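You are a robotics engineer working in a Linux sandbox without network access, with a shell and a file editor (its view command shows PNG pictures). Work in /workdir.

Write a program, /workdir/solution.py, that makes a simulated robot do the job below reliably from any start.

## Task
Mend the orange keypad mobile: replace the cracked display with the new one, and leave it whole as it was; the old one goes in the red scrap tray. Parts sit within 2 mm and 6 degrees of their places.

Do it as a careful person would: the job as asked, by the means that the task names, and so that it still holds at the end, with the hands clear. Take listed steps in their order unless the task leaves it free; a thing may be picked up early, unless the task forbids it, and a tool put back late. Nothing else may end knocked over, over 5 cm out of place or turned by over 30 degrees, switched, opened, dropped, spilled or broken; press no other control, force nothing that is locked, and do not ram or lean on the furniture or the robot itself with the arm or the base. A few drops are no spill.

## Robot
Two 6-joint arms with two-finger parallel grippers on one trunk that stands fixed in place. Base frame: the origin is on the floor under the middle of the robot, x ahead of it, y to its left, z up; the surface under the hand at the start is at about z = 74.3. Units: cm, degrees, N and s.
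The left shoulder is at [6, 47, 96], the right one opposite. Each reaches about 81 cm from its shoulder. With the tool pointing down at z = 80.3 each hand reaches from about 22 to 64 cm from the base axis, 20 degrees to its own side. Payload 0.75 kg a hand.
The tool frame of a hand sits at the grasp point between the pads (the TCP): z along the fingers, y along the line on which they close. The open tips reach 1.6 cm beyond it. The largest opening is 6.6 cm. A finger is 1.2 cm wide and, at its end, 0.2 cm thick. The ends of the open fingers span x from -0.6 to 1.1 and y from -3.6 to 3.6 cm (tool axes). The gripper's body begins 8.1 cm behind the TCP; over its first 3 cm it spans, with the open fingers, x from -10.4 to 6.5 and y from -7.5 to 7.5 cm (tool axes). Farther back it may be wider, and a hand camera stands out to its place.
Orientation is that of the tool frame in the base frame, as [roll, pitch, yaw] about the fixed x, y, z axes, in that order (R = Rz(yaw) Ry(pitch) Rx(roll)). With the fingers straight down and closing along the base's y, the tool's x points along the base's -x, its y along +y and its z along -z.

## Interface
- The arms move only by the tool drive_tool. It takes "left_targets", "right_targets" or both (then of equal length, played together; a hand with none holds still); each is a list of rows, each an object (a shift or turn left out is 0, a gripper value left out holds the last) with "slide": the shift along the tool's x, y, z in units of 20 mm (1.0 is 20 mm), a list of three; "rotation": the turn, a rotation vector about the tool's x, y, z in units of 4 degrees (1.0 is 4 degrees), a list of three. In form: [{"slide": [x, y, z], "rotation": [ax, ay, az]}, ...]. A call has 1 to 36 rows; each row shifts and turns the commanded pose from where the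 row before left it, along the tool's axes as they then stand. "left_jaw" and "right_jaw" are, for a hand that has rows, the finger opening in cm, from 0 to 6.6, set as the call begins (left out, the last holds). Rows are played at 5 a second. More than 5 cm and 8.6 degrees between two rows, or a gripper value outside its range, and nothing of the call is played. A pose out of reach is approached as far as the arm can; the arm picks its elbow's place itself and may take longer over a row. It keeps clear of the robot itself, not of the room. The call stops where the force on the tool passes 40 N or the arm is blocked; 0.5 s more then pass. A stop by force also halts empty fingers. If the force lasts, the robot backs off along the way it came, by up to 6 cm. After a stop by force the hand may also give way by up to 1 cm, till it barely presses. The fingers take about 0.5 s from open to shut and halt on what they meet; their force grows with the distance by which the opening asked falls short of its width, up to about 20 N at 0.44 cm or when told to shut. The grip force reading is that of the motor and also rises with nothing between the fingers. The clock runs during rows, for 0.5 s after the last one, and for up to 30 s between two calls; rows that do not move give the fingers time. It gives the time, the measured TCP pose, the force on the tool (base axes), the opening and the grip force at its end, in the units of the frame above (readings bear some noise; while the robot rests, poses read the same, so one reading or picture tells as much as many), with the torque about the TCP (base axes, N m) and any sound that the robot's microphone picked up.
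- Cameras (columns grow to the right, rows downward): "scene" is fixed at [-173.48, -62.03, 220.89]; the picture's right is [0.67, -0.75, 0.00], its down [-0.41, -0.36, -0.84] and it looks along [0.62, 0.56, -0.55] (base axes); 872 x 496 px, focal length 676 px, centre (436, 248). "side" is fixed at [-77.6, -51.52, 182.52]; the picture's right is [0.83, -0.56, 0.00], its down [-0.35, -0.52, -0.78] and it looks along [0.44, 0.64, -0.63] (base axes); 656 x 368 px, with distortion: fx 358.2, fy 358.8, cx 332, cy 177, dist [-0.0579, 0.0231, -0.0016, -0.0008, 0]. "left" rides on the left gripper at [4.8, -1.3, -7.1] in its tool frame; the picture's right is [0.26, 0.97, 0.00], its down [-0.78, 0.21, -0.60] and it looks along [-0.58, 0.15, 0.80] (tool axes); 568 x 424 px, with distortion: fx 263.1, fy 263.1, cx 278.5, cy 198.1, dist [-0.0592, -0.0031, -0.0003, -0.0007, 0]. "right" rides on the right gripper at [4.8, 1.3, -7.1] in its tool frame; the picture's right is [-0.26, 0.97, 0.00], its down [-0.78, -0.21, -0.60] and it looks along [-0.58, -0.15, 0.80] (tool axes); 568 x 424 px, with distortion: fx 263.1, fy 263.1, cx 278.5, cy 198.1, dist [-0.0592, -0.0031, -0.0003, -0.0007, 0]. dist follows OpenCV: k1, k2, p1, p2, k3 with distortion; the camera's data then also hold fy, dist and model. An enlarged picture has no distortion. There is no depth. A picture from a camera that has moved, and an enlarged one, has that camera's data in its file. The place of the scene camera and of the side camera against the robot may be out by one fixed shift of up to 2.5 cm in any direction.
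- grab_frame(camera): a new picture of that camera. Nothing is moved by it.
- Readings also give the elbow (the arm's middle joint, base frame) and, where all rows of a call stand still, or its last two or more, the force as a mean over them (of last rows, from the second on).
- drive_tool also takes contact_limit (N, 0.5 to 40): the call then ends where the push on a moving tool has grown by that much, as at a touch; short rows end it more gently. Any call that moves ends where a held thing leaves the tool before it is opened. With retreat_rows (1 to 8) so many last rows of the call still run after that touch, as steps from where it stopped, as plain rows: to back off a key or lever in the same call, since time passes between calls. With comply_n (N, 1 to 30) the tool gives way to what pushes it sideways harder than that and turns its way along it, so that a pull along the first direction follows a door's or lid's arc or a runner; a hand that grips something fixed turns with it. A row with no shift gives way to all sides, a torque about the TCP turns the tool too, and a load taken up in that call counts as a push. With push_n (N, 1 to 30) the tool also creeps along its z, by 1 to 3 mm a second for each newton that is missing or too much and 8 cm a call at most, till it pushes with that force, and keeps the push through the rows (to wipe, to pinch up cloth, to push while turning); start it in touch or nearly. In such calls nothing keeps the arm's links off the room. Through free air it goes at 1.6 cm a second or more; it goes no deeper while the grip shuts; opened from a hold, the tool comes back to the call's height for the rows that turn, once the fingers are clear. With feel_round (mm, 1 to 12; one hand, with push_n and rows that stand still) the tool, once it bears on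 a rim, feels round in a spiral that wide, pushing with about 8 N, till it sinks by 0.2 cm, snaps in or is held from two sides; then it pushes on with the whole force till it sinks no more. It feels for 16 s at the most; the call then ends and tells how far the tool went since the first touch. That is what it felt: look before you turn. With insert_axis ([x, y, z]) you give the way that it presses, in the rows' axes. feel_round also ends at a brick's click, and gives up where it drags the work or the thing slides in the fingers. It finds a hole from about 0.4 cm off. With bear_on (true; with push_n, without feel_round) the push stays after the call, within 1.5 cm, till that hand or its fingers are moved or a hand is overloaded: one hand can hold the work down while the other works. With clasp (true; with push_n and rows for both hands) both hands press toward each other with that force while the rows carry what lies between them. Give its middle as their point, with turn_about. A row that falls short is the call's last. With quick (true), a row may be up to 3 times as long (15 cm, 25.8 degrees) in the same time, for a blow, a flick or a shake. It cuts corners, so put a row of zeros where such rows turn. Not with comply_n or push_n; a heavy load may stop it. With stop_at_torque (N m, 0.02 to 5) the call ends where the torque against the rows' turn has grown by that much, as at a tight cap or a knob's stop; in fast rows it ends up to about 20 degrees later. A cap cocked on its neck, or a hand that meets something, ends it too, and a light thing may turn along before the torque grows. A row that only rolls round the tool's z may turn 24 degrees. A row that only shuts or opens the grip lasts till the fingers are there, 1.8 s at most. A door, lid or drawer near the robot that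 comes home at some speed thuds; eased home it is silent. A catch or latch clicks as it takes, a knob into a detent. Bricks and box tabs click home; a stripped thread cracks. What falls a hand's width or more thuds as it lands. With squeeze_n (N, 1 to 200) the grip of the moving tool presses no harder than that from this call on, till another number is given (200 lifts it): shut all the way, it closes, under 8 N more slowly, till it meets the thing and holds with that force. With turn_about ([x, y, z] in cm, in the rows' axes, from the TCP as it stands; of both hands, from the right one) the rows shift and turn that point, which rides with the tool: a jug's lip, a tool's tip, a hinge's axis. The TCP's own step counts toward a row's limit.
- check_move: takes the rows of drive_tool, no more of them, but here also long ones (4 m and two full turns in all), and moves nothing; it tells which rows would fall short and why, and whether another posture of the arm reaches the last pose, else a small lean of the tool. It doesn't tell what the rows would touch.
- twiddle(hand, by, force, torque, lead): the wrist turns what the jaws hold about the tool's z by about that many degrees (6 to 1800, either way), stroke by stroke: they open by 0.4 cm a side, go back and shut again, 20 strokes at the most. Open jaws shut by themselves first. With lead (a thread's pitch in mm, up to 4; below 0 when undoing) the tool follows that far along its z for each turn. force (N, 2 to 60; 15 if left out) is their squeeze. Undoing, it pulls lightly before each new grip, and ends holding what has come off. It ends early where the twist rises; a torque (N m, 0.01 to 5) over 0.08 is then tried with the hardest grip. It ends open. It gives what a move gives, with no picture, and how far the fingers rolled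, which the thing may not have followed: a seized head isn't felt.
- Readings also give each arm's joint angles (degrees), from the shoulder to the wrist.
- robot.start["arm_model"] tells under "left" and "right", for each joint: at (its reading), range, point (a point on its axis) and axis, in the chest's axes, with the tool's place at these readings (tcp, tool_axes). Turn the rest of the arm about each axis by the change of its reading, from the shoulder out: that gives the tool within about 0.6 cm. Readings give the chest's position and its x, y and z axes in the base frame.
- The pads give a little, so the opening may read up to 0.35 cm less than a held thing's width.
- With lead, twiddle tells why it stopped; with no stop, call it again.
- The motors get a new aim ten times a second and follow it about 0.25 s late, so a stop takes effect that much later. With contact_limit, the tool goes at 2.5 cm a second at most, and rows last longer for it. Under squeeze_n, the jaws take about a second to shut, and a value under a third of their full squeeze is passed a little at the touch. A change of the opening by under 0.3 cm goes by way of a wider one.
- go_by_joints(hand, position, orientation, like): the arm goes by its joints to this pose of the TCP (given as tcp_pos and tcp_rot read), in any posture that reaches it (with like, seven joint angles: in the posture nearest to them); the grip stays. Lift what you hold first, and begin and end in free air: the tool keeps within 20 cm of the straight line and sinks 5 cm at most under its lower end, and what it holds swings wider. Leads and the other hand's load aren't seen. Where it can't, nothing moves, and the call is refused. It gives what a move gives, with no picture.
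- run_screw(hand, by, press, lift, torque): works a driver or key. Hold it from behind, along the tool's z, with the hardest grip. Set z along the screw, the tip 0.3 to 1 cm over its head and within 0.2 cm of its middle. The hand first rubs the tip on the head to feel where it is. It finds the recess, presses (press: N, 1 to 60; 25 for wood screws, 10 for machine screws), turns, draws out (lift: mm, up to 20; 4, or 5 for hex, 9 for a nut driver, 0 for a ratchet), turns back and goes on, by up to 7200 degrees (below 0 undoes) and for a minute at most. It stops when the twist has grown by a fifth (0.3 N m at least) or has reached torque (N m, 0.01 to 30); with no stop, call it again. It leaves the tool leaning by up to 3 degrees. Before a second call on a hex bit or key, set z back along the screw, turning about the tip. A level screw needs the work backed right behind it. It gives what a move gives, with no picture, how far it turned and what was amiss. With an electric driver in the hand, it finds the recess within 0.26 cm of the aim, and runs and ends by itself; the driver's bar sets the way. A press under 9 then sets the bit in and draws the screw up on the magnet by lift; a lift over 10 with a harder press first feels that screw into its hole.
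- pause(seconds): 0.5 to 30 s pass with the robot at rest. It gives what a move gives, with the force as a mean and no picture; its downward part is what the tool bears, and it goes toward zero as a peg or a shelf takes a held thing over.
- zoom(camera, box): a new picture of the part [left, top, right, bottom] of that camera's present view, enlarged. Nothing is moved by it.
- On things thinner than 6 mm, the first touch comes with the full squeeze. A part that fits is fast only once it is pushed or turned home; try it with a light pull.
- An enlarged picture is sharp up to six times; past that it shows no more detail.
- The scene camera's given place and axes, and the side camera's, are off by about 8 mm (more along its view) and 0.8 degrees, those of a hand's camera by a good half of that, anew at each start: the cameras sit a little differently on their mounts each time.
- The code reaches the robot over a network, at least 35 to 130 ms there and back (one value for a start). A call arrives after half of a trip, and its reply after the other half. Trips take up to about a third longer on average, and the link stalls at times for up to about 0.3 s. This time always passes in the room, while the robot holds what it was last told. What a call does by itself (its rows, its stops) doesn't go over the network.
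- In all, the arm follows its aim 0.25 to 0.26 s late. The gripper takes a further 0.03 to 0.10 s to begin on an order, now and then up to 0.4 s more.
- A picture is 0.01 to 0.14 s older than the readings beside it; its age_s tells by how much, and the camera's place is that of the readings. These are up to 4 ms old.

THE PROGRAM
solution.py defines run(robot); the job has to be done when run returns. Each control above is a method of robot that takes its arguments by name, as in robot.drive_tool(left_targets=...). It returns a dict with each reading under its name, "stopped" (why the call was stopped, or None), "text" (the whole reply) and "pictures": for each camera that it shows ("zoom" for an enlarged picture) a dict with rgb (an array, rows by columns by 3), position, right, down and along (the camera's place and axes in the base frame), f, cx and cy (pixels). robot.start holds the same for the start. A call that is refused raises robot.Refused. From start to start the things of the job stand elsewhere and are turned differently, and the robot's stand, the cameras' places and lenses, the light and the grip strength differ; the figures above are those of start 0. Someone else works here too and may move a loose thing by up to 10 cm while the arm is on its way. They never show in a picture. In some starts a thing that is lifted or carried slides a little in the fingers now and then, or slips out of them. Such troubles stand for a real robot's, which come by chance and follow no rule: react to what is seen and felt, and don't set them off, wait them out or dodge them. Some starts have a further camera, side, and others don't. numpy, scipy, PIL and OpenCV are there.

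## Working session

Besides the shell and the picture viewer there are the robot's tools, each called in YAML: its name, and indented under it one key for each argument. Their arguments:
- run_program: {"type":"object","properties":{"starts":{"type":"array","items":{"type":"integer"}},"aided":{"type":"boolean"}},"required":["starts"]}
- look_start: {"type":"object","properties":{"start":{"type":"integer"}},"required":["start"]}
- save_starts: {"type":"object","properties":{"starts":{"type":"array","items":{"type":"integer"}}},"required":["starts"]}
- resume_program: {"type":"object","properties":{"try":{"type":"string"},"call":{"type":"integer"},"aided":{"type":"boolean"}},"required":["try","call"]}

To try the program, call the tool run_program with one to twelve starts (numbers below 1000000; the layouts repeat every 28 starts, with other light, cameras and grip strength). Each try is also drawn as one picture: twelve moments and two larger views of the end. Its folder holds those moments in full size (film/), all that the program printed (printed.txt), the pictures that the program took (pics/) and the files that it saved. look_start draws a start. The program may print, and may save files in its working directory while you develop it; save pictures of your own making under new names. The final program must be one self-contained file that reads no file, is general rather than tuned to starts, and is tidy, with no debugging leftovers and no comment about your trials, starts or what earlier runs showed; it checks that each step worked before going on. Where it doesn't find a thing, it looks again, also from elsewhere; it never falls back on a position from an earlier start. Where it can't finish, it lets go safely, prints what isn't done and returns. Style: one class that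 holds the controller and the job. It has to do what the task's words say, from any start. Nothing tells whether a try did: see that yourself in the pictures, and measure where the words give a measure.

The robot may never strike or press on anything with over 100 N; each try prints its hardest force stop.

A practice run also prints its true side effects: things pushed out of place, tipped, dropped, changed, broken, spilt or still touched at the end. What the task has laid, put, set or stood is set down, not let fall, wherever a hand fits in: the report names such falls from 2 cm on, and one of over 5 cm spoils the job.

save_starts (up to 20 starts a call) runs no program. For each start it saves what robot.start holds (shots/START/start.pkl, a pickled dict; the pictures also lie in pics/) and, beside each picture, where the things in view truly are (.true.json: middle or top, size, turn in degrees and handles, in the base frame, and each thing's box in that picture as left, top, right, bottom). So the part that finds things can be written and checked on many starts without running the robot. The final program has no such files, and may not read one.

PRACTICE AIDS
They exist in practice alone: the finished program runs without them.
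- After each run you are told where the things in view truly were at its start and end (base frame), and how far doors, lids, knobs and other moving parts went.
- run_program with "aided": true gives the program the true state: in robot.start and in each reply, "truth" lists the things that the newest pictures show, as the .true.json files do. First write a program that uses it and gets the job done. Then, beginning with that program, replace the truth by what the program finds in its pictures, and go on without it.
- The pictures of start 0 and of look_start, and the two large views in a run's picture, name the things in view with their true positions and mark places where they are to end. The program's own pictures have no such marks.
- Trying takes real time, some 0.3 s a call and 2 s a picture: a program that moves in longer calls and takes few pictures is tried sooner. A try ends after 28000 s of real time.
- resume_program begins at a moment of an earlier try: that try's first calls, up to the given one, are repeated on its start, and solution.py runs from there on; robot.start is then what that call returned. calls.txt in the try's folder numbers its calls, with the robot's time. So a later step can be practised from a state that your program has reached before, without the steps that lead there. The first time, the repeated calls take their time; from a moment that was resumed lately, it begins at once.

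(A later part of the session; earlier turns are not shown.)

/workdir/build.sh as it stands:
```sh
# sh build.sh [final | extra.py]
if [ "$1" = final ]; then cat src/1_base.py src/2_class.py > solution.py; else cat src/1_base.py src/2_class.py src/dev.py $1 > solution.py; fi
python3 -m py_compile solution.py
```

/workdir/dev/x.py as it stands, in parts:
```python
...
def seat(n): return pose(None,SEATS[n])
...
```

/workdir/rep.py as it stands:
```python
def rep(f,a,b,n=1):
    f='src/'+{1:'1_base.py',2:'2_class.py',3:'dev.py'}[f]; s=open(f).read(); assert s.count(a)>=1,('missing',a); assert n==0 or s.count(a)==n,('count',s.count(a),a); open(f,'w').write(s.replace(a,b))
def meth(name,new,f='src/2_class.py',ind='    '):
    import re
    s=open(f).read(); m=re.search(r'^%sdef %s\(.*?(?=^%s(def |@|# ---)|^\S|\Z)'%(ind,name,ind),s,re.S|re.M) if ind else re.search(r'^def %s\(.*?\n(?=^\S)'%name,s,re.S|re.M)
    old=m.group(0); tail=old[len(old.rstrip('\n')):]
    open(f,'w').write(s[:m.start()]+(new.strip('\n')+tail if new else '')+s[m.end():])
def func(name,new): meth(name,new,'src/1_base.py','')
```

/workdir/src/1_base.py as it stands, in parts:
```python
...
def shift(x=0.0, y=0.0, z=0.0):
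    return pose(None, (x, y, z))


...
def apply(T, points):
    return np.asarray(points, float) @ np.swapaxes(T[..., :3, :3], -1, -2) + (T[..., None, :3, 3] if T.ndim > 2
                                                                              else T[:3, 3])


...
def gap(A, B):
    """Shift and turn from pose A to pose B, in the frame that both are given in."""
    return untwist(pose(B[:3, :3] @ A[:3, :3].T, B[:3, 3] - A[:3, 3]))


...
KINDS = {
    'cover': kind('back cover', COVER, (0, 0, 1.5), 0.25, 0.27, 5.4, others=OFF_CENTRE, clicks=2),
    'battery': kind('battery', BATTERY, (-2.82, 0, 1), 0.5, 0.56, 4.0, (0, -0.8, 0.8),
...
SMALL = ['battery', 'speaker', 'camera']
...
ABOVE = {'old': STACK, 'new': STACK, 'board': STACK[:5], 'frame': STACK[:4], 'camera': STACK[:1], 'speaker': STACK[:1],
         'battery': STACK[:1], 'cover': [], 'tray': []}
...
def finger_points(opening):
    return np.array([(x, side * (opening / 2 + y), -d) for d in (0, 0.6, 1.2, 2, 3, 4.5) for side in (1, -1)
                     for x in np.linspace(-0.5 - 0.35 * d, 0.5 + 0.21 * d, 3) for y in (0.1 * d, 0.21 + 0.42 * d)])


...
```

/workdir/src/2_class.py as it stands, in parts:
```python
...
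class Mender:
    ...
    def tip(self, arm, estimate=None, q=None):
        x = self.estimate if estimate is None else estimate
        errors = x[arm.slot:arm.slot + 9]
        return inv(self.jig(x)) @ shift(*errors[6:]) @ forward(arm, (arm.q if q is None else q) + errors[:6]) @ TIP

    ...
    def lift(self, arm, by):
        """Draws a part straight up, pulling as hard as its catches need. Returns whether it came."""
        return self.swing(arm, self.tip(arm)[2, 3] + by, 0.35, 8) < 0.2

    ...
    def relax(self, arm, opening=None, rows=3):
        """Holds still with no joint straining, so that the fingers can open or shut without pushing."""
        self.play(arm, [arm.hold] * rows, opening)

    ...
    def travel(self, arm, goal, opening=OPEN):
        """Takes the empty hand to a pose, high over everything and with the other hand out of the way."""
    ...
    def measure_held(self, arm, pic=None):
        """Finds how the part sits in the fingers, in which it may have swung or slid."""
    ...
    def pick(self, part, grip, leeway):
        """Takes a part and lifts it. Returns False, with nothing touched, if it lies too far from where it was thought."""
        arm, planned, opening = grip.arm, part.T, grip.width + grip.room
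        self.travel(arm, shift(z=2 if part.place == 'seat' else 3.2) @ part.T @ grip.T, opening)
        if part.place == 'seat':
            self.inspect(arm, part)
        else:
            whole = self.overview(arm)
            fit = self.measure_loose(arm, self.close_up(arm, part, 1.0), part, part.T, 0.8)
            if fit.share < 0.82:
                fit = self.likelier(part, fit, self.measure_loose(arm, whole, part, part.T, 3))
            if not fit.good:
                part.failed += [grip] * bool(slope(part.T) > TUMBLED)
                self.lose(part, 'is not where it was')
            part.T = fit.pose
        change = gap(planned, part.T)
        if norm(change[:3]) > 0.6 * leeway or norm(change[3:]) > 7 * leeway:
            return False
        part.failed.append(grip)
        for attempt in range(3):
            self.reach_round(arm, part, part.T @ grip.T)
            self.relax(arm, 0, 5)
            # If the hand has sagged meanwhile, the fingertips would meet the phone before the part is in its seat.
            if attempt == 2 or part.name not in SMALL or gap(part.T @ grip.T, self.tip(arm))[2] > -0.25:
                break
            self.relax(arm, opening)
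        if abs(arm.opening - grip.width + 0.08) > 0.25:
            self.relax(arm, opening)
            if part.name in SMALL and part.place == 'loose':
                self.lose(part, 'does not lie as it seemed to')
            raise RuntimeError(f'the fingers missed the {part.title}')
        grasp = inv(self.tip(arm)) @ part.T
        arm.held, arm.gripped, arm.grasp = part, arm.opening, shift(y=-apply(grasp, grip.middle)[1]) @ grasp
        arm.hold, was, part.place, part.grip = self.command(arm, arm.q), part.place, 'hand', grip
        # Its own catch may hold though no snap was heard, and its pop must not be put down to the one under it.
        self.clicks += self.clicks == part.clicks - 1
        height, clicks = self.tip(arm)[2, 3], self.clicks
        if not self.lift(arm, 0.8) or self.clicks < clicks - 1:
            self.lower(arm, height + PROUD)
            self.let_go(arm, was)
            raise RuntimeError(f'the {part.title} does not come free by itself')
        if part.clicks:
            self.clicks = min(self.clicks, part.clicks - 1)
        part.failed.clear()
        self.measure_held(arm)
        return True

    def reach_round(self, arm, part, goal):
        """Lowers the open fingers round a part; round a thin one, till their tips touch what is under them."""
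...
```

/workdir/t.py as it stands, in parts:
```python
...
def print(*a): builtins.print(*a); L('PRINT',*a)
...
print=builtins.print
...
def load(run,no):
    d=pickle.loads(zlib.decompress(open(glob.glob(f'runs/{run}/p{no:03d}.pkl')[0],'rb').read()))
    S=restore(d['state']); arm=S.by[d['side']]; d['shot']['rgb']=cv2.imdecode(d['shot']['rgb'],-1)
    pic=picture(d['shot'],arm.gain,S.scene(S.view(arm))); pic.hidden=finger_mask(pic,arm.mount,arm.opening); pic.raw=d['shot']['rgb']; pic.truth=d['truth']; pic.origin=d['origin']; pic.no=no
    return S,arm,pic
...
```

```bash
cd /workdir && python3 - <<'E'
from rep import *
rep(2,'''        part.failed.append(grip)
        for attempt in range(3):
            self.reach_round(arm, part, part.T @ grip.T)
            self.relax(arm, 0, 5)
            # If the hand has sagged meanwhile, the fingertips would meet the phone before the part is in its seat.
            if attempt == 2 or part.name not in SMALL or gap(part.T @ grip.T, self.tip(arm))[2] > -0.25:
                break
            self.relax(arm, opening)
''','''        part.failed.append(grip)
        self.take_up(part, grip)
        part.failed.clear()
        return True

    def take_up(self, part, grip):
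        """Grips a part and lifts it a little. If it does not come, or not alone, puts it back."""
        arm, opening, clicks, on_jig = grip.arm, grip.width + grip.room, self.clicks, self.on_jig(part)
        for attempt in range(3):
            self.reach_round(arm, part, part.T @ grip.T)
            self.relax(arm, 0, 5)
            # If the hand has sagged meanwhile, the fingertips reach down to the frame.
            if attempt == 2 or part.name not in ABOVE['frame'] or gap(part.T @ grip.T, self.tip(arm))[2] > -0.25:
                break
            self.relax(arm, opening)
''')
rep(2,'''        self.clicks += self.clicks == part.clicks - 1
        height, clicks = self.tip(arm)[2, 3], self.clicks
        if not self.lift(arm, 0.8) or self.clicks < clicks - 1:
''','''        if clicks == self.clicks == part.clicks - 1:
            clicks = self.clicks = part.clicks
        height = self.tip(arm)[2, 3]
        free = self.lift(arm, 0.8) and self.clicks >= clicks - 1
        self.measure_held(arm)
        reaches_under = apply(inv(arm.grasp), finger_points(arm.opening))[:, 2].min() < 0.03
        if not free or part.name == 'cover' and on_jig and reaches_under:
''')
rep(2,'''            self.clicks = min(self.clicks, part.clicks - 1)
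        part.failed.clear()
        self.measure_held(arm)
        return True
''','''            self.clicks = min(self.clicks, part.clicks - 1)
''')
rep(2,'''        arm, planned, opening = grip.arm, part.T, grip.width + grip.room
        self.travel(arm, shift(z=2 if part.place == 'seat' else 3.2) @ part.T @ grip.T, opening)
''','''        arm, planned = grip.arm, part.T
        self.travel(arm, shift(z=2 if part.place == 'seat' else 3.2) @ part.T @ grip.T, grip.width + grip.room)
''')
rep(1,"(0, 0, 1.5), 0.25, 0.27, 5.4","(0, 0, 1.5), 0.25, 0.34, 5.4")
E
sh build.sh; grep -n -A32 "== pick cover from seat" runs/046_start209/log.txt | grep -v -e aim | sed 's/  */ /g' | cut -c1-150 | head -24; grep leads runs/046_start209/log.txt runs/046_start216/log.txt runs/046_start207/log.txt; grep -n "^FRICTION" -A3 src/*.py; sed -n 640,645p src/1_base.py; python3 - <<'E'
import pickle,numpy as np
np.set_printoptions(precision=2,suppress=True,linewidth=200)
for s in pickle.load(open('/workdir/runs/046_start209/steps.pkl','rb'))[:22]: print(*s)
E
```

```text
26:== pick cover from seat t=59.2 call 44 cpu 8 left at [-0. -0. 0.4] dir 0 lean 15 cost 0.0
28- p17 fix l ok 680/707 jump [ 0.02 0.04 -0.11 -0.13 0.14 -0.04] tip [ 0.23 -0.03 3.7 ]
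29- p17 see cover ok sh0.97 n494 col0.94 [-0.01 -0. 1.47 0.11 0.15 0.02] d [-0.01 -0. -0.03 0.11 0.15 0.02] TRUE 0.0,0.0 z1.5..2.4 y0 t0
30- settle 2 [-0.12 -0.02 -0.26 -0.25 0.2 0.06]
31- settle 5 [-0.05 0.03 -0.19 -0.35 0.2 0.13]
32- settle 6 [ 0.06 0.02 -0.18 0.13 -0.31 -0.04]
33- settle 8 [-0.19 -0.04 -0.23 -0.05 0.29 -0.09]
34-PRINT Trying again: the fingers do not get to the back cover.
36:== pick cover from seat t=86.0 call 72 cpu 8 right at [0. 0. 0.4] dir 180 lean 15 cost 4.7
38- p18 fix r ok 664/666 jump [ 0.03 0.02 0.05 -0.11 -0.16 -0.11] tip [ 0.24 -0.27 3.51]
39- p18 see cover ok sh1.00 n491 col0.93 [-0. 0. 1.49 0.65 0.11 -0.05] d [-0. 0. -0.01 0.65 0.11 -0.05] TRUE 0.0,0.0 z1.5..2.4 y0 t0
40- settle 5 [-0.05 0.09 -0.01 0.09 0.03 -0.05]
41- shut w 5.3 tip [-0.06 0. 1.89]
42- ! 103.1 None ['heard: pop']
43- p19 see cover ok sh1.00 n475 col0.90 [-0.23 0.3 2.71 1.17 0.71 -0.1 ] d [-0. -0.01 -0. 0.3 -0.08 -0.06] TRUE -0.2,0.3 z2.6..3.7 y0 t1
44- held w 5.3 grasp off [ 0.06 -0.01 0.01 0.3 -0.01 -0.13] clicks 1
45- carry to [ 1.5 -8.75 -2. -0. 0. -0. ]
46- p20 fix r ok 106/142 jump [-0.01 0.03 -0.02 0.02 0.05 -0.08] tip [ 1.47 -8.67 0.6 ]
47- p21 see cover ok sh1.00 n475 col0.92 [ 1.53 -8.68 0.21 -0.02 -0.04 -0.23] d [-0. 0. 0.01 0.01 -0.03 0.01] TRUE 1.5,-8.7 z0.2..1.2 y0 t0
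48- settle 5 [ 0.1 -0. 0.12 -0.31 -0.24 -0.15]
49- let go [ 1.6 -8.76 -1.98 -0.31 -0.24 -0.15] F [-2.1, -2.2, 7.6]
50- p22 see cover ok sh1.00 n493 col0.96 [ 1.62 -8.73 -2.01 0.3 0.06 -0.24] d [ 0.02 0.02 -0.03 0.61 0.3 -0.09] TRUE 1.6,-8.8 z-2.0..-1.1 y0 t0
51-== pick battery from seat t=117.0 call 99 cpu 9 right at [0.8 0. 0.69] dir 180 lean 15 cost 0.5
53- p23 fix r ok 284/380 jump [ 0.01 -0.01 0.01 -0.22 -0.06 0.17] tip [-1.8 -0.12 3.24]
runs/046_start209/log.txt:left leads [-0.2  -0.95 -0.44 -0.19 -0.23 -0.08] [0.2  0.78 0.45 0.09 0.31 0.12]
runs/046_start209/log.txt:right leads [-0.23 -0.75 -0.36 -0.1  -0.07 -0.08] [0.22 0.63 0.39 0.21 0.64 0.32]
runs/046_start216/log.txt:left leads [-0.24 -0.95 -0.47 -0.2  -0.11 -0.04] [ 0.14  1.01  0.55  0.14  0.25 -0.09]
runs/046_start216/log.txt:right leads [-0.21 -0.66 -0.45 -0.12 -0.19 -0.19] [0.22 0.69 0.44 0.27 0.28 0.13]
runs/046_start207/log.txt:left leads [-0.2  -0.8  -0.54 -0.26 -0.   -0.25] [0.2  0.51 0.51 0.22 0.44 0.18]
runs/046_start207/log.txt:right leads [-0.2  -0.76 -0.44 -0.02 -0.22 -0.25] [0.22 0.65 0.54 0.24 0.41 0.  ]
src/1_base.py:609:FRICTION = np.array([0.18, 0.95, 0.5, 0.27, 0.33, 0.18])
src/1_base.py-610-
src/1_base.py-611-
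src/1_base.py-612-def about(axis, angle):
def sag(q):
    """By how much the joints must be told to stand higher than wanted, for the arm's own weight."""
    upper, lower = np.sin(np.radians([q[1], q[1] + q[2]]))
    return np.array([0, -0.88 * upper - 0.47 * lower, -0.47 * lower, 0, -0.15, 0])


left [ 0.32  0.47  1.18  0.16 -0.82 -0.14] [ 0.19  0.14  0.35  0.06 -0.57 -0.05]
left [0.   1.32 0.   0.   0.   0.  ] [ 0.01  0.6   0.07 -0.06 -0.07  0.25]
left [ 0.   -0.07 -0.01 -0.68  0.03  0.42] [-0.    0.01  0.01 -0.45 -0.02  0.09]
left [ 0.    1.23 -0.02  0.    0.05  0.01] [ 0.01  0.21  0.45  0.11 -0.37  0.07]
left [-0.    1.14 -0.47 -0.1   0.43 -0.07] [-0.02  0.1  -0.14  0.09  0.1  -0.07]
left [ 0.02  1.25 -0.33 -0.19  0.33 -0.  ] [ 0.03  0.59 -0.24 -0.08  0.14  0.03]
left [ 0.   -0.07 -0.01 -0.66 -0.98  0.57] [-0.03 -0.01 -0.   -0.02 -0.7  -0.03]
left [ 0.03 -0.05 -0.01 -0.69  0.03  0.67] [-0.03 -0.04  0.06 -0.58 -0.07  0.71]
left [ 0.06 -0.02 -0.07  0.65  0.1  -0.63] [ 0.01  0.04 -0.07  0.5  -0.31 -0.41]
left [ 0.05 -0.06 -0.   -0.45  0.69  0.02] [-0.03  0.01 -0.04 -0.2   0.23 -0.04]
left [ 0.08  1.13  0.04 -0.03  0.03  0.06] [ 0.04  0.37  0.28 -0.14 -0.41  0.22]
left [ 0.   -0.08 -0.01 -0.5  -0.6   0.02] [ 0.   -0.01 -0.11 -0.13 -0.48 -0.16]
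left [-0.   -0.08  0.1  -0.39  0.63  0.39] [ 0.02 -0.1   0.24 -0.43  0.11  0.71]
left [-0.02  0.03 -0.14  0.48 -0.3  -0.65] [-0.01  0.12 -0.29  0.56  0.23 -0.57]
left [-0.01  1.03  0.16  0.02  0.1  -0.05] [ 0.    0.06  0.02  0.03 -0.12  0.2 ]
left [-0.01  0.97  0.14 -0.01  0.22 -0.25] [ 0.01 -0.03  0.14 -0.01 -0.11  0.03]
left [-0.02  1.08 -0.01  0.    0.33 -0.28] [-0.01 -0.04  0.14 -0.01 -0.1   0.01]
left [-0.01  1.2  -0.14  0.01  0.42 -0.29] [ 0.02  0.02  0.64 -0.09 -0.32 -0.03]
right [ 0.02  1.4  -0.89 -0.03 -1.12  0.31] [-0.    0.47 -0.32 -0.04 -0.96  0.17]
right [ 0.    0.   -0.    0.   -0.69 -0.32] [ 0.02 -0.04 -0.27 -0.05 -0.46 -0.01]
right [-0.02  0.04  0.27  0.05  0.73 -0.01] [-0.01 -0.04  0.12  0.01 -0.07 -0.03]
right [-0.01  0.08  0.16  0.04  0.82  0.02] [-0.01  0.01  0.23  0.01  0.05 -0.05]
```

run_program:
  starts: [216,217,218,219,220,221,222,223,224,225,226,227]
  aided: true

```text
start 216: the program ran to its end; ended at 630 s after 581 calls; force stops 0; side effects: none; picture: runs/047_start216/film.png
truly, at the start (base frame, cm): new display middle [49.2, -14.7, 74.9], turned -53.0 degrees; front shell middle [45.0, -1.0, 76.9], turned -90.0 degrees; grey middle frame middle [45.0, -1.0, 77.3], turned -90.0 degrees; orange back cover middle [45.0, -1.0, 78.2], turned -90.0 degrees; red scrap tray top [32.0, -21.0, 74.7], turned -93.0 degrees; white spray pump middle [28.5, -39.3, 78.7], turned -90.0 degrees; red scrap tray middle [32.0, -21.0, 75.5], turned -93.0 degrees; yellow cloth middle [46.0, -42.5, 75.5]; phone repair leaflet middle [74.2, -0.8, 87.3], turned -97.0 degrees
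truly, at the end (base frame, cm): new display middle [45.0, -4.3, 76.9], turned -90.0 degrees; blue main board middle [45.0, -1.0, 77.4], turned -90.0 degrees; green phone battery middle [45.0, 1.9, 77.8], turned -90.0 degrees; black speaker box middle [45.0, -4.5, 77.8], turned -90.0 degrees; camera module middle [45.0, -6.2, 77.8], turned -90.0 degrees; front shell middle [45.0, -1.0, 76.9], turned -90.0 degrees; grey middle frame middle [45.0, -1.0, 77.3], turned -90.0 degrees; orange back cover middle [45.0, -1.0, 78.2], turned -90.0 degrees; cracked display middle [31.8, -21.1, 75.0], turned -93.0 degrees; red scrap tray top [31.7, -21.0, 74.7], turned -93.0 degrees; white spray pump middle [28.5, -39.3, 78.7], turned -90.0 degrees; red scrap tray middle [31.7, -21.0, 75.5], turned -93.0 degrees; yellow cloth middle [46.0, -42.5, 75.5]
The new display is in, the phone is closed and the cracked display lies in the tray.

start 217: the program ran to its end; ended at 713 s after 676 calls; force stops 0; side effects: none; picture: runs/047_start217/film.png
truly, at the start (base frame, cm): new display middle [57.7, -18.9, 74.6], turned -57.0 degrees; front shell middle [50.0, -6.0, 76.9], turned -90.0 degrees; grey middle frame middle [50.0, -6.0, 77.3], turned -90.0 degrees; orange back cover middle [50.0, -6.0, 78.2], turned -90.0 degrees; red scrap tray top [43.0, -26.9, 74.7], turned 95.0 degrees; white spray pump middle [33.5, -44.3, 78.7], turned -90.0 degrees; red scrap tray middle [43.0, -26.9, 75.5], turned 95.0 degrees; yellow cloth middle [51.0, -47.5, 75.5]
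truly, at the end (base frame, cm): new display middle [50.0, -9.2, 76.9], turned -90.0 degrees; front shell middle [50.0, -6.0, 76.9], turned -90.0 degrees; grey middle frame middle [50.0, -6.0, 77.3], turned -90.0 degrees; orange back cover middle [50.0, -6.0, 78.2], turned -90.0 degrees; cracked display middle [43.0, -26.9, 75.0], turned -85.0 degrees; red scrap tray top [42.7, -27.0, 74.7], turned 95.0 degrees; white spray pump middle [33.5, -44.3, 78.7], turned -90.0 degrees; red scrap tray middle [42.7, -27.0, 75.5], turned 95.0 degrees; yellow cloth middle [51.0, -47.5, 75.5]
The new display is in, the phone is closed and the cracked display lies in the tray.

start 218: the program ran to its end; ended at 754 s after 738 calls; force stops 0; side effects: none; picture: runs/047_start218/film.png
truly, at the start (base frame, cm): new display middle [52.9, -28.4, 75.1], turned -90.0 degrees; front shell middle [50.0, -6.0, 76.9], turned -90.0 degrees; grey middle frame middle [50.0, -6.0, 77.3], turned -90.0 degrees; orange back cover middle [50.0, -6.0, 78.2], turned -90.0 degrees; red scrap tray top [37.0, -26.0, 74.7], turned -93.0 degrees; red scrap tray middle [37.0, -26.0, 75.5], turned -93.0 degrees; white spray pump middle [33.5, -44.3, 78.7], turned -90.0 degrees; yellow cloth middle [51.0, -47.5, 75.5]
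truly, at the end (base frame, cm): new display middle [50.0, -9.2, 76.9], turned -90.0 degrees; front shell middle [50.0, -6.0, 76.9], turned -90.0 degrees; grey middle frame middle [50.0, -6.0, 77.3], turned -91.0 degrees; orange back cover middle [50.0, -6.0, 78.2], turned -90.0 degrees; cracked display middle [36.9, -26.0, 75.0], turned -93.0 degrees; red scrap tray top [37.0, -26.0, 74.7], turned -93.0 degrees; white spray pump middle [33.5, -44.3, 78.7], turned -90.0 degrees; red scrap tray middle [37.0, -26.0, 75.5], turned -93.0 degrees; yellow cloth middle [51.0, -47.5, 75.5]
The new display is in, the phone is closed and the cracked display lies in the tray.

start 219: the program ran to its end; ended at 699 s after 667 calls; force stops 0; side effects: none; picture: runs/047_start219/film.png
truly, at the start (base frame, cm): new display middle [49.1, 0.2, 74.6], turned -82.0 degrees; front shell middle [45.0, 14.0, 76.9], turned -90.0 degrees; grey middle frame middle [45.0, 14.0, 77.3], turned -90.0 degrees; orange back cover middle [45.0, 14.0, 78.2], turned -90.0 degrees; red scrap tray top [32.0, -6.0, 74.7], turned -93.0 degrees; red scrap tray middle [32.0, -6.0, 75.5], turned -93.0 degrees; white spray pump middle [28.5, -24.3, 78.7], turned -90.0 degrees; phone repair leaflet middle [73.5, 16.9, 87.3], turned -89.0 degrees; yellow cloth middle [46.0, -27.5, 75.5]
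truly, at the end (base frame, cm): new display middle [45.0, 10.8, 76.9], turned -90.0 degrees; blue main board middle [45.0, 14.0, 77.4], turned -90.0 degrees; green phone battery middle [45.0, 16.9, 77.8], turned -90.0 degrees; black speaker box middle [44.9, 10.6, 77.8], turned -90.0 degrees; camera module middle [44.9, 8.8, 77.8], turned -90.0 degrees; front shell middle [45.0, 14.0, 76.9], turned -90.0 degrees; grey middle frame middle [45.0, 14.0, 77.3], turned -90.0 degrees; orange back cover middle [45.0, 14.0, 78.2], turned -90.0 degrees; cracked display middle [32.1, -5.9, 75.0], turned -93.0 degrees; red scrap tray top [32.0, -6.0, 74.7], turned -93.0 degrees; white spray pump middle [28.5, -24.3, 78.7], turned -90.0 degrees; yellow cloth middle [46.0, -27.5, 75.5]; red scrap tray middle [32.0, -6.0, 75.5], turned -93.0 degrees; white tray middle [67.8, -38.0, 75.5], turned -90.0 degrees
Trying again: the middle frame slipped out of the fingers.
The new display is in, the phone is closed and the cracked display lies in the tray.

start 220: the program ran to its end; ended at 605 s after 565 calls; force stops 0; side effects: none; picture: runs/047_start220/film.png
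truly, at the start (base frame, cm): new display middle [50.7, -21.9, 75.1], turned -99.0 degrees; front shell middle [45.0, -6.0, 76.9], turned -90.0 degrees; grey middle frame middle [45.0, -6.0, 77.3], turned -90.0 degrees; orange back cover middle [45.0, -6.0, 78.2], turned -90.0 degrees; red scrap tray top [32.0, -26.0, 74.7], turned -93.0 degrees; white spray pump middle [28.5, -44.3, 78.7], turned -90.0 degrees; red scrap tray middle [32.0, -26.0, 75.5], turned -93.0 degrees; yellow cloth middle [46.0, -47.5, 75.5]
truly, at the end (base frame, cm): new display middle [45.0, -9.2, 76.9], turned -90.0 degrees; front shell middle [45.0, -6.0, 76.9], turned -90.0 degrees; grey middle frame middle [45.0, -6.0, 77.3], turned -90.0 degrees; orange back cover middle [45.0, -6.0, 78.2], turned -90.0 degrees; cracked display middle [32.1, -25.8, 75.0], turned -93.0 degrees; red scrap tray top [32.0, -26.0, 74.7], turned -93.0 degrees; white spray pump middle [28.5, -44.3, 78.7], turned -90.0 degrees; red scrap tray middle [32.0, -26.0, 75.5], turned -93.0 degrees; yellow cloth middle [46.0, -47.5, 75.5]
The new display is in, the phone is closed and the cracked display lies in the tray.

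start 221: the program ran to its end; ended at 617 s after 568 calls; force stops 0; side effects: none; picture: runs/047_start221/film.png
truly, at the start (base frame, cm): new display middle [44.7, -12.2, 75.2], turned -78.0 degrees; front shell middle [45.0, 4.0, 76.9], turned -90.0 degrees; grey middle frame middle [45.0, 4.0, 77.3], turned -90.0 degrees; orange back cover middle [45.0, 4.0, 78.2], turned -90.0 degrees; red scrap tray top [32.0, -16.0, 74.7], turned -93.0 degrees; red scrap tray middle [32.0, -16.0, 75.5], turned -93.0 degrees; white spray pump middle [28.5, -34.3, 78.7], turned -90.0 degrees; yellow cloth middle [46.0, -37.5, 75.5]
truly, at the end (base frame, cm): blue main board middle [45.0, 4.0, 77.4], turned -90.0 degrees; green phone battery middle [45.0, 6.9, 77.8], turned -90.0 degrees; black speaker box middle [45.0, 0.5, 77.8], turned -90.0 degrees; camera module middle [45.0, -1.2, 77.8], turned -90.0 degrees; front shell middle [45.0, 4.0, 76.9], turned -90.0 degrees; grey middle frame middle [45.0, 4.0, 77.3], turned -90.0 degrees; orange back cover middle [45.0, 4.0, 78.2], turned -90.0 degrees; cracked display middle [32.0, -15.9, 75.0], turned -93.0 degrees; red scrap tray top [31.8, -16.0, 74.7], turned -93.0 degrees; white spray pump middle [28.5, -34.3, 78.7], turned -90.0 degrees; yellow cloth middle [46.0, -37.5, 75.5]; red scrap tray middle [31.8, -16.0, 75.5], turned -93.0 degrees
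The new display is in, the phone is closed and the cracked display lies in the tray.

start 222: the program ran to its end; ended at 728 s after 623 calls; force stops 0; side effects: none; picture: runs/047_start222/film.png
truly, at the start (base frame, cm): new display middle [37.4, -14.3, 74.6], turned -73.0 degrees; front shell middle [45.0, -6.0, 76.9], turned -90.0 degrees; grey middle frame middle [45.0, -6.0, 77.3], turned -90.0 degrees; orange back cover middle [45.0, -6.0, 78.2], turned -90.0 degrees; red scrap tray top [32.0, -26.0, 74.7], turned -93.0 degrees; white spray pump middle [28.5, -44.3, 78.7], turned -90.0 degrees; red scrap tray middle [32.0, -26.0, 75.5], turned -93.0 degrees; yellow cloth middle [46.0, -47.5, 75.5]
truly, at the end (base frame, cm): new display middle [45.0, -9.2, 76.9], turned -90.0 degrees; front shell middle [45.0, -6.0, 76.9], turned -90.0 degrees; grey middle frame middle [45.0, -6.0, 77.3], turned -90.0 degrees; orange back cover middle [45.0, -6.0, 78.2], turned -90.0 degrees; cracked display middle [32.1, -25.9, 75.0], turned -93.0 degrees; red scrap tray top [31.8, -26.0, 74.7], turned -93.0 degrees; white spray pump middle [28.5, -44.3, 78.7], turned -90.0 degrees; red scrap tray middle [31.8, -26.0, 75.5], turned -93.0 degrees; yellow cloth middle [46.0, -47.5, 75.5]
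Trying again: the camera module is not where it was.
The new display is in, the phone is closed and the cracked display lies in the tray.

start 223: the program ran to its end; ended at 730 s after 650 calls; force stops 1, the hardest at 40 N; side effects: none; picture: runs/047_start223/film.png
truly, at the start (base frame, cm): new display middle [44.8, -18.3, 75.1], turned -82.0 degrees; front shell middle [45.0, 4.0, 76.9], turned -90.0 degrees; grey middle frame middle [45.0, 4.0, 77.3], turned -90.0 degrees; orange back cover middle [45.0, 4.0, 78.2], turned -90.0 degrees; red scrap tray top [32.0, -16.0, 74.7], turned -93.0 degrees; red scrap tray middle [32.0, -16.0, 75.5], turned -93.0 degrees; white spray pump middle [28.5, -34.3, 78.7], turned -90.0 degrees; yellow cloth middle [46.0, -37.5, 75.5]; phone repair leaflet middle [74.8, 9.3, 87.3], turned -88.0 degrees
truly, at the end (base frame, cm): new display middle [45.0, 0.8, 76.9], turned -90.0 degrees; blue main board middle [45.0, 4.0, 77.4], turned -90.0 degrees; green phone battery middle [45.0, 6.9, 77.8], turned -90.0 degrees; black speaker box middle [44.9, 0.6, 77.8], turned -90.0 degrees; camera module middle [44.9, -1.2, 77.8], turned -90.0 degrees; front shell middle [45.0, 4.0, 76.9], turned -90.0 degrees; grey middle frame middle [45.0, 4.0, 77.3], turned -90.0 degrees; orange back cover middle [45.0, 4.0, 78.2], turned -90.0 degrees; cracked display middle [32.3, -15.8, 75.0], turned -93.0 degrees; red scrap tray top [32.0, -16.0, 74.7], turned -93.0 degrees; white spray pump middle [28.5, -34.3, 78.7], turned -90.0 degrees; yellow cloth middle [46.0, -37.5, 75.5]; red scrap tray middle [32.0, -16.0, 75.5], turned -93.0 degrees
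Trying again: the middle frame slipped out of the fingers.
The new display is in, the phone is closed and the cracked display lies in the tray.

start 224: the program ran to its end; ended at 732 s after 656 calls; force stops 0; side effects: none; picture: runs/047_start224/film.png
truly, at the start (base frame, cm): new display middle [51.1, -11.9, 75.1], turned -89.0 degrees; front shell middle [45.0, 4.0, 76.9], turned -90.0 degrees; grey middle frame middle [45.0, 4.0, 77.3], turned -90.0 degrees; orange back cover middle [45.0, 4.0, 78.2], turned -90.0 degrees; red scrap tray top [38.8, -16.1, 74.7], turned 89.0 degrees; white spray pump middle [28.5, -34.3, 78.7], turned -90.0 degrees; red scrap tray middle [38.8, -16.1, 75.5], turned 89.0 degrees; yellow cloth middle [46.0, -37.5, 75.5]; phone repair leaflet middle [71.2, -4.8, 87.3], turned -91.0 degrees; white tray middle [67.8, -48.0, 75.5], turned -90.0 degrees
truly, at the end (base frame, cm): new display middle [45.0, 0.8, 76.9], turned -90.0 degrees; blue main board middle [45.0, 4.0, 77.4], turned -90.0 degrees; green phone battery middle [45.0, 6.9, 77.8], turned -90.0 degrees; black speaker box middle [45.0, 0.6, 77.8], turned -90.0 degrees; camera module middle [45.0, -1.2, 77.8], turned -89.0 degrees; front shell middle [45.0, 4.0, 76.9], turned -90.0 degrees; grey middle frame middle [45.0, 4.0, 77.3], turned -90.0 degrees; orange back cover middle [45.0, 4.0, 78.2], turned -90.0 degrees; cracked display middle [38.7, -16.1, 75.0], turned -91.0 degrees; red scrap tray top [38.7, -16.1, 74.7], turned 89.0 degrees; white spray pump middle [28.5, -34.3, 78.7], turned -90.0 degrees; yellow cloth middle [46.0, -37.5, 75.5]; red scrap tray middle [38.7, -16.1, 75.5], turned 89.0 degrees
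The new display is in, the phone is closed and the cracked display lies in the tray.

start 225: the program ran to its end; ended at 734 s after 629 calls; force stops 0; side effects: none; picture: runs/047_start225/film.png
truly, at the start (base frame, cm): new display middle [53.0, -8.8, 74.6], turned -72.0 degrees; front shell middle [45.0, 4.0, 76.9], turned -90.0 degrees; grey middle frame middle [45.0, 4.0, 77.3], turned -90.0 degrees; orange back cover middle [45.0, 4.0, 78.2], turned -90.0 degrees; red scrap tray top [32.0, -16.0, 74.7], turned -93.0 degrees; red scrap tray middle [32.0, -16.0, 75.5], turned -93.0 degrees; white spray pump middle [28.5, -34.3, 78.7], turned -90.0 degrees; yellow cloth middle [46.0, -37.5, 75.5]
truly, at the end (base frame, cm): new display middle [45.0, 0.8, 76.9], turned -90.0 degrees; blue main board middle [45.0, 4.0, 77.4], turned -90.0 degrees; green phone battery middle [45.0, 6.9, 77.8], turned -90.0 degrees; black speaker box middle [45.0, 0.6, 77.8], turned -90.0 degrees; camera module middle [45.0, -1.2, 77.8], turned -90.0 degrees; front shell middle [45.0, 4.0, 76.9], turned -90.0 degrees; grey middle frame middle [45.0, 4.0, 77.3], turned -90.0 degrees; orange back cover middle [45.0, 4.0, 78.2], turned -90.0 degrees; cracked display middle [31.7, -16.0, 75.0], turned -93.0 degrees; red scrap tray top [31.8, -16.0, 74.7], turned -93.0 degrees; white spray pump middle [28.5, -34.3, 78.7], turned -90.0 degrees; yellow cloth middle [46.0, -37.5, 75.5]; red scrap tray middle [31.8, -16.0, 75.5], turned -93.0 degrees
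The new display is in, the phone is closed and the cracked display lies in the tray.

start 226: the program ran to its end; ended at 655 s after 567 calls; force stops 0; side effects: none; picture: runs/047_start226/film.png
truly, at the start (base frame, cm): new display middle [48.3, -10.1, 74.6], turned -93.0 degrees; front shell middle [45.0, 4.0, 76.9], turned -90.0 degrees; grey middle frame middle [45.0, 4.0, 77.3], turned -90.0 degrees; orange back cover middle [45.0, 4.0, 78.2], turned -90.0 degrees; red scrap tray top [32.0, -16.0, 74.7], turned -93.0 degrees; red scrap tray middle [32.0, -16.0, 75.5], turned -93.0 degrees; white spray pump middle [28.5, -34.3, 78.7], turned -90.0 degrees; yellow cloth middle [46.0, -37.5, 75.5]
truly, at the end (base frame, cm): new display middle [45.0, 0.8, 76.9], turned -90.0 degrees; front shell middle [45.0, 4.0, 76.9], turned -90.0 degrees; grey middle frame middle [45.0, 4.0, 77.3], turned -90.0 degrees; orange back cover middle [45.0, 4.0, 78.2], turned -90.0 degrees; cracked display middle [32.1, -15.8, 75.0], turned -93.0 degrees; red scrap tray top [32.0, -16.0, 74.7], turned -93.0 degrees; white spray pump middle [28.5, -34.3, 78.7], turned -90.0 degrees; yellow cloth middle [46.0, -37.5, 75.5]; red scrap tray middle [32.0, -16.0, 75.5], turned -93.0 degrees
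The new display is in, the phone is closed and the cracked display lies in the tray.

start 227: the program ran to its end; ended at 701 s after 637 calls; force stops 0; side effects: none; picture: runs/047_start227/film.png
truly, at the start (base frame, cm): new display middle [36.9, 5.0, 74.6], turned -78.0 degrees; front shell middle [45.0, 14.0, 76.9], turned -90.0 degrees; grey middle frame middle [45.0, 14.0, 77.3], turned -90.0 degrees; orange back cover middle [45.0, 14.0, 78.2], turned -90.0 degrees; red scrap tray top [32.0, -6.0, 74.7], turned -93.0 degrees; red scrap tray middle [32.0, -6.0, 75.5], turned -93.0 degrees; white spray pump middle [28.5, -24.3, 78.7], turned -90.0 degrees; yellow cloth middle [46.0, -27.5, 75.5]; phone repair leaflet middle [74.0, 7.4, 87.3], turned -87.0 degrees
truly, at the end (base frame, cm): new display middle [45.0, 10.8, 76.9], turned -90.0 degrees; blue main board middle [45.0, 14.0, 77.4], turned -90.0 degrees; green phone battery middle [45.0, 16.9, 77.8], turned -90.0 degrees; black speaker box middle [45.0, 10.6, 77.8], turned -90.0 degrees; camera module middle [45.0, 8.8, 77.8], turned -89.0 degrees; front shell middle [45.0, 14.0, 76.9], turned -90.0 degrees; grey middle frame middle [45.0, 14.0, 77.3], turned -90.0 degrees; orange back cover middle [45.0, 14.0, 78.2], turned -90.0 degrees; cracked display middle [32.0, -6.1, 75.0], turned -94.0 degrees; red scrap tray top [32.2, -6.1, 74.7], turned -93.0 degrees; white spray pump middle [28.5, -24.3, 78.7], turned -90.0 degrees; yellow cloth middle [46.0, -27.5, 75.5]; red scrap tray middle [32.2, -6.1, 75.5], turned -93.0 degrees; white tray middle [67.8, -38.0, 75.5], turned -90.0 degrees
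The new display is in, the phone is closed and the cracked display lies in the tray.
```

```bash
cd /workdir && python3 sm.py 047 | cut -c1-330; grep -n -B22 -A22 "middle frame slipped" runs/047_start223/log.txt | grep -v -e aim | sed 's/  */ /g' | cut -c1-230
```

```text
047_start216 15 picks: new<l r15 in1 | boar<m r25 in2 | fram<m r15 in2 snap pop snap | batt<m r15 in2 | cove<m l15 in2 snap | END t 630.1 calls 581 pics 113 cpu 33
047_start217 16 picks: new<l r15 | boar<m r10 in2 | fram<m r15 in2 snap | came<m r15 in2 | batt<m r20 in2 | cove<m r15 in2 snap | END t 712.6 calls 676 pics 119 cpu 35
047_start218 15 picks: cove<s r15 s4 pop | fram<s r15 s3 pop | new<l r0 c3.3 | new<m r15 in2 | fram<m r15 in2 snap | cove<m r15 in5 snap | END t 754.3 calls 738 pics 119 cpu 37
047_start219 17 picks: fram<s l15 pop !the middle frame slipped out of the fingers. | fram<l l15 s3 | new<l l20 in1 | fram<m l15 in3 snap | cove<m l15 in3 snap | END t 698.9 calls 667 pics 118 cpu 38
047_start220 14 picks: new<l r15 in1 | fram<m r15 in3 snap pop snap pop | cove<m r15 in2 snap | END t 605.2 calls 565 pics 111 cpu 32
047_start221 14 picks: new<l r15 in1 | fram<m l15 in2 snap | batt<m l15 in2 | cove<m l15 in2 snap | END t 617.4 calls 568 pics 108 cpu 28
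047_start222 15 picks: cove<s r15 s3 pop | new<l r10 in2 | fram<m r15 in3 snap | came<m r15 !the camera module is not where it was. | came<l r15 in1 | cove<m r15 in2 snap | END t 727.9 calls 623 pics 114 cpu 33
047_start223 16 picks: fram<s l15 pop !the middle frame slipped out of the fingers. | new<l r15 | boar<m l20 in2 | fram<l l15 in3 snap | came<m l20 in2 | cove<m l15 in2 snap | END t 730.1 calls 650 pics 123 cpu 45
047_start224 15 picks: cove<s l15 s3 pop | fram<s r20 s3 pop | new<l r15 in2 | fram<m l15 in2 snap | came<m r15 in3 | cove<m l15 in2 snap | END t 732.1 calls 656 pics 113 cpu 29
047_start225 15 picks: cove<s l15 s3 pop | new<l r15 | fram<m l15 in2 snap | cove<m l15 in4 pop snap snap | END t 733.9 calls 629 pics 117 cpu 35
047_start226 14 picks: cove<s l15 s3 pop snap pop | new<l r15 in1 | fram<m l15 in2 snap | cove<m l15 in2 snap | END t 655.2 calls 567 pics 109 cpu 29
047_start227 14 picks: new<l l15 in3 | fram<m l15 in2 snap | came<m l15 in2 | cove<m l15 in2 snap | END t 701.2 calls 637 pics 110 cpu 29
74- p32 see camera ok sh0.94 n79 col0.71 [ 5.44 0.25 2.11 0.85 -0.73 0.02] d [-0.04 -0. 0.04 -0.04 0.02 -0.06] TRUE 5.4,0.3 z2.1..3.0 y0 t1
75- held w 1.08 grasp off [-0.06 -0. -0. -0.08 0.01 -0.13] clicks 1
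76- carry to [ 8.25 -6.5 -2. 0. 0. 0. ]
77- p33 fix l ok 77/77 jump [ 0.06 0.02 0.07 0.14 -0.08 -0.02] tip [ 8.35 -6.41 1.33]
78- p34 see camera ok sh0.96 n81 col0.78 [ 8.38 -6.4 0.63 0.34 -0.85 -0.16] d [ 0.01 0. 0.02 -0.07 -0.38 0.03] TRUE 8.4,-6.4 z0.6..1.5 y0 t0
79- settle 6 [-0.06 0.21 0.15 0.24 -0.32 0.16]
80- let go [ 8.19 -6.29 -1.95 0.24 -0.32 0.16] F [-3.6, 4.9, 6.9]
81- p35 see camera ok sh0.85 n83 col0.67 [ 8.19 -6.34 -1.95 0.21 -0.29 4.13] d [-0.01 -0.05 0. -0.02 0.04 3.96] TRUE 8.2,-6.4 z-2.0..-1.1 y0 t0
82-== pick frame from seat t=178.7 call 141 cpu 15 left at [-0. -0. 0.6] dir 0 lean 15 cost 0.0
84- p36 fix l ok 508/567 jump [-0.04 -0.02 -0.08 -0.14 0.09 -0. ] tip [-0. 0.3 2.93]
85- p36 see frame ok sh0.86 n243 col0.69 [-0. -0. 0.33 -0.19 0.18 -0. ] d [-0. -0. -0. -0.19 0.18 -0. ] TRUE 0.0,0.0 z0.3..1.8 y0 t0
86- settle 3 [ 0.05 -0.04 -0.02 0. 0.21 -0.12]
87- ! 188.6 None ['heard: pop']
88- shut w 5.35 tip [ 0.01 -0.03 0.92]
89- p37 see frame ok sh0.90 n205 col0.53 [ 0.12 0.11 1.16 0.28 -0.33 -0.15] d [-0.04 -0.01 0.06 -0.13 0.05 -0.03] TRUE 0.1,0.1 z1.1..2.6 y0 t0
90- held w 5.35 grasp off [-0.04 -0.01 0.08 -0.04 -0.25 0.12] clicks 0
91- carry to [ -3.75 -16.25 -2. 0. -0. 0. ]
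92- p38 fix l FAILED 0/0 jump [0. 0. 0. 0. 0. 0.] tip [ -3.69 -16.19 1. ]
93- carry to [-5.25 8.5 -2. 0. -0. 0. ]
94- ! 204.1 stopped in row 20 (left hand): the force on the tool passed its limit at 40 N (the readings are from after the stop); the commanded pose is now the measured one ['stopped in row 20 (left hand): the force on the tool pa
96:PRINT Trying again: the middle frame slipped out of the fingers.
99- p39 fix l ok 361/464 jump [-0.04 -0. -0.04 0.56 -0.2 0.11] tip [-1.45 -3.03 7.37]
100- p40 see frame BAD sh0.25 n89 col0.45 [-28.95 -16.1 -1.67 -10.63 -8.85 92.38] d [ -0.65 -1.45 -0.27 1.73 19.03 -176.21] TRUE -4.7,-12.1 z-2.0..0.3 y-23 t10
101- p41 see frame BAD sh0.21 n90 col0.47 [-29.75 -9.6 -1.52 -3.81 -2.51 -83.54] d [ 0.1 -2. -0.12 -0.84 -4.09 6.42] TRUE -4.7,-12.1 z-2.0..0.3 y-23 t10
102- p42 see frame BAD sh0.23 n84 col0.48 [-29.78 -14.83 -1.54 4.16 -1.8 84.73] d [ -0.67 -1.28 0.46 5.87 2.32 174.66] TRUE -4.7,-12.1 z-2.0..0.3 y-23 t10
104- p43 fix l ok 606/734 jump [-0.03 -0.01 0.02 0.04 0.03 0.03] tip [ 0.47 -1.7 15.44]
105- p44 see frame ok sh0.80 n303 col0.73 [ -4.71 -12.02 -1.66 10.61 -2.29 -22.76] d [-0.05 0.23 0.34 10.78 -0.41 -2.82] TRUE -4.7,-12.1 z-2.0..0.3 y-23 t10
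106-== pick board from seat t=220.6 call 174 cpu 25 left at [ 1.2 -0. 0.23] dir 0 lean 15 cost 0.0
108- p45 fix l ok 462/597 jump [ 0.04 -0.06 0.1 -0.04 -0.11 -0.04] tip [1.38 0.41 3.82]
109- p45 see board ok sh0.87 n196 col0.81 [ 0.04 0.03 0.93 1.44 -0.01 0.35] d [ 0.04 0.03 0.03 1.44 -0.01 0.35] TRUE 0.0,0.0 z0.9..1.3 y0 t0
110- settle 9 [ 0.14 0.26 0.18 0.31 -0.44 0.13]
111- shut w 3.0 tip [1.4 0.02 1.3 ]
112- p46 see board ok sh0.90 n139 col0.77 [ 0.25 0.14 2.06 0.88 -0.44 0.05] d [ 0.03 -0.02 0.01 0.17 0.24 -0. ] TRUE 0.3,0.2 z2.0..2.6 y0 t1
113- held w 3.0 grasp off [-0.17 -0.03 -0.15 -0.04 0.47 0.38] clicks 0
114- carry to [-6. 7.75 -2. 0. -0. 0. ]
115- p47 fix l ok 508/584 jump [-0.06 -0.04 -0.18 -0.29 0.16 0.04] tip [-4.77 7.89 1.13]
116- p48 see board ok sh0.89 n138 col0.85 [-6.14 7.89 0.75 0.08 0.28 -0.22] d [ 0. 0.01 0.01 0.18 0.13 -0.05] TRUE -6.1,7.9 z0.8..1.3 y0 t0
117- settle 4 [-0.03 -0.11 0.07 -0.4 0.49 -0.17]
118- let go [-6.04 7.64 -2.02 -0.4 0.49 -0.17] F [-6.0, 3.8, 2.0]
```

View /workdir/runs/047_start223/v038fix.jpg

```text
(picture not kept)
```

```bash
cd /workdir && sed -n 94,96p runs/047_start223/log.txt | cut -c1-900; sed -n 148,162p runs/047_start223/calls.txt | cut -c1-200
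```

```text
  ! 204.1 stopped in row 20 (left hand): the force on the tool passed its limit at 40 N (the readings are from after the stop); the commanded pose is now the measured one ['stopped in row 20 (left hand): the force on the tool passed its limit at 40 N (the readings are from after the stop); the commanded pose is now the measured one']
  aim 0.8 s [-0.01 -0.22 -0.03 -0.2   0.3  -0.14]
PRINT Trying again: the middle frame slipped out of the fingers.
148 187.0 s drive_tool
149 188.6 s drive_tool
150 189.4 s drive_tool
151 190.2 s drive_tool
152 191.1 s drive_tool
153 191.9 s drive_tool
154 192.7 s drive_tool
155 193.5 s drive_tool
156 193.6 s zoom
157 195.0 s drive_tool
158 199.4 s drive_tool
159 199.5 s grab_frame
160 204.1 s drive_tool
161 204.9 s go_by_joints
162 206.6 s drive_tool
```

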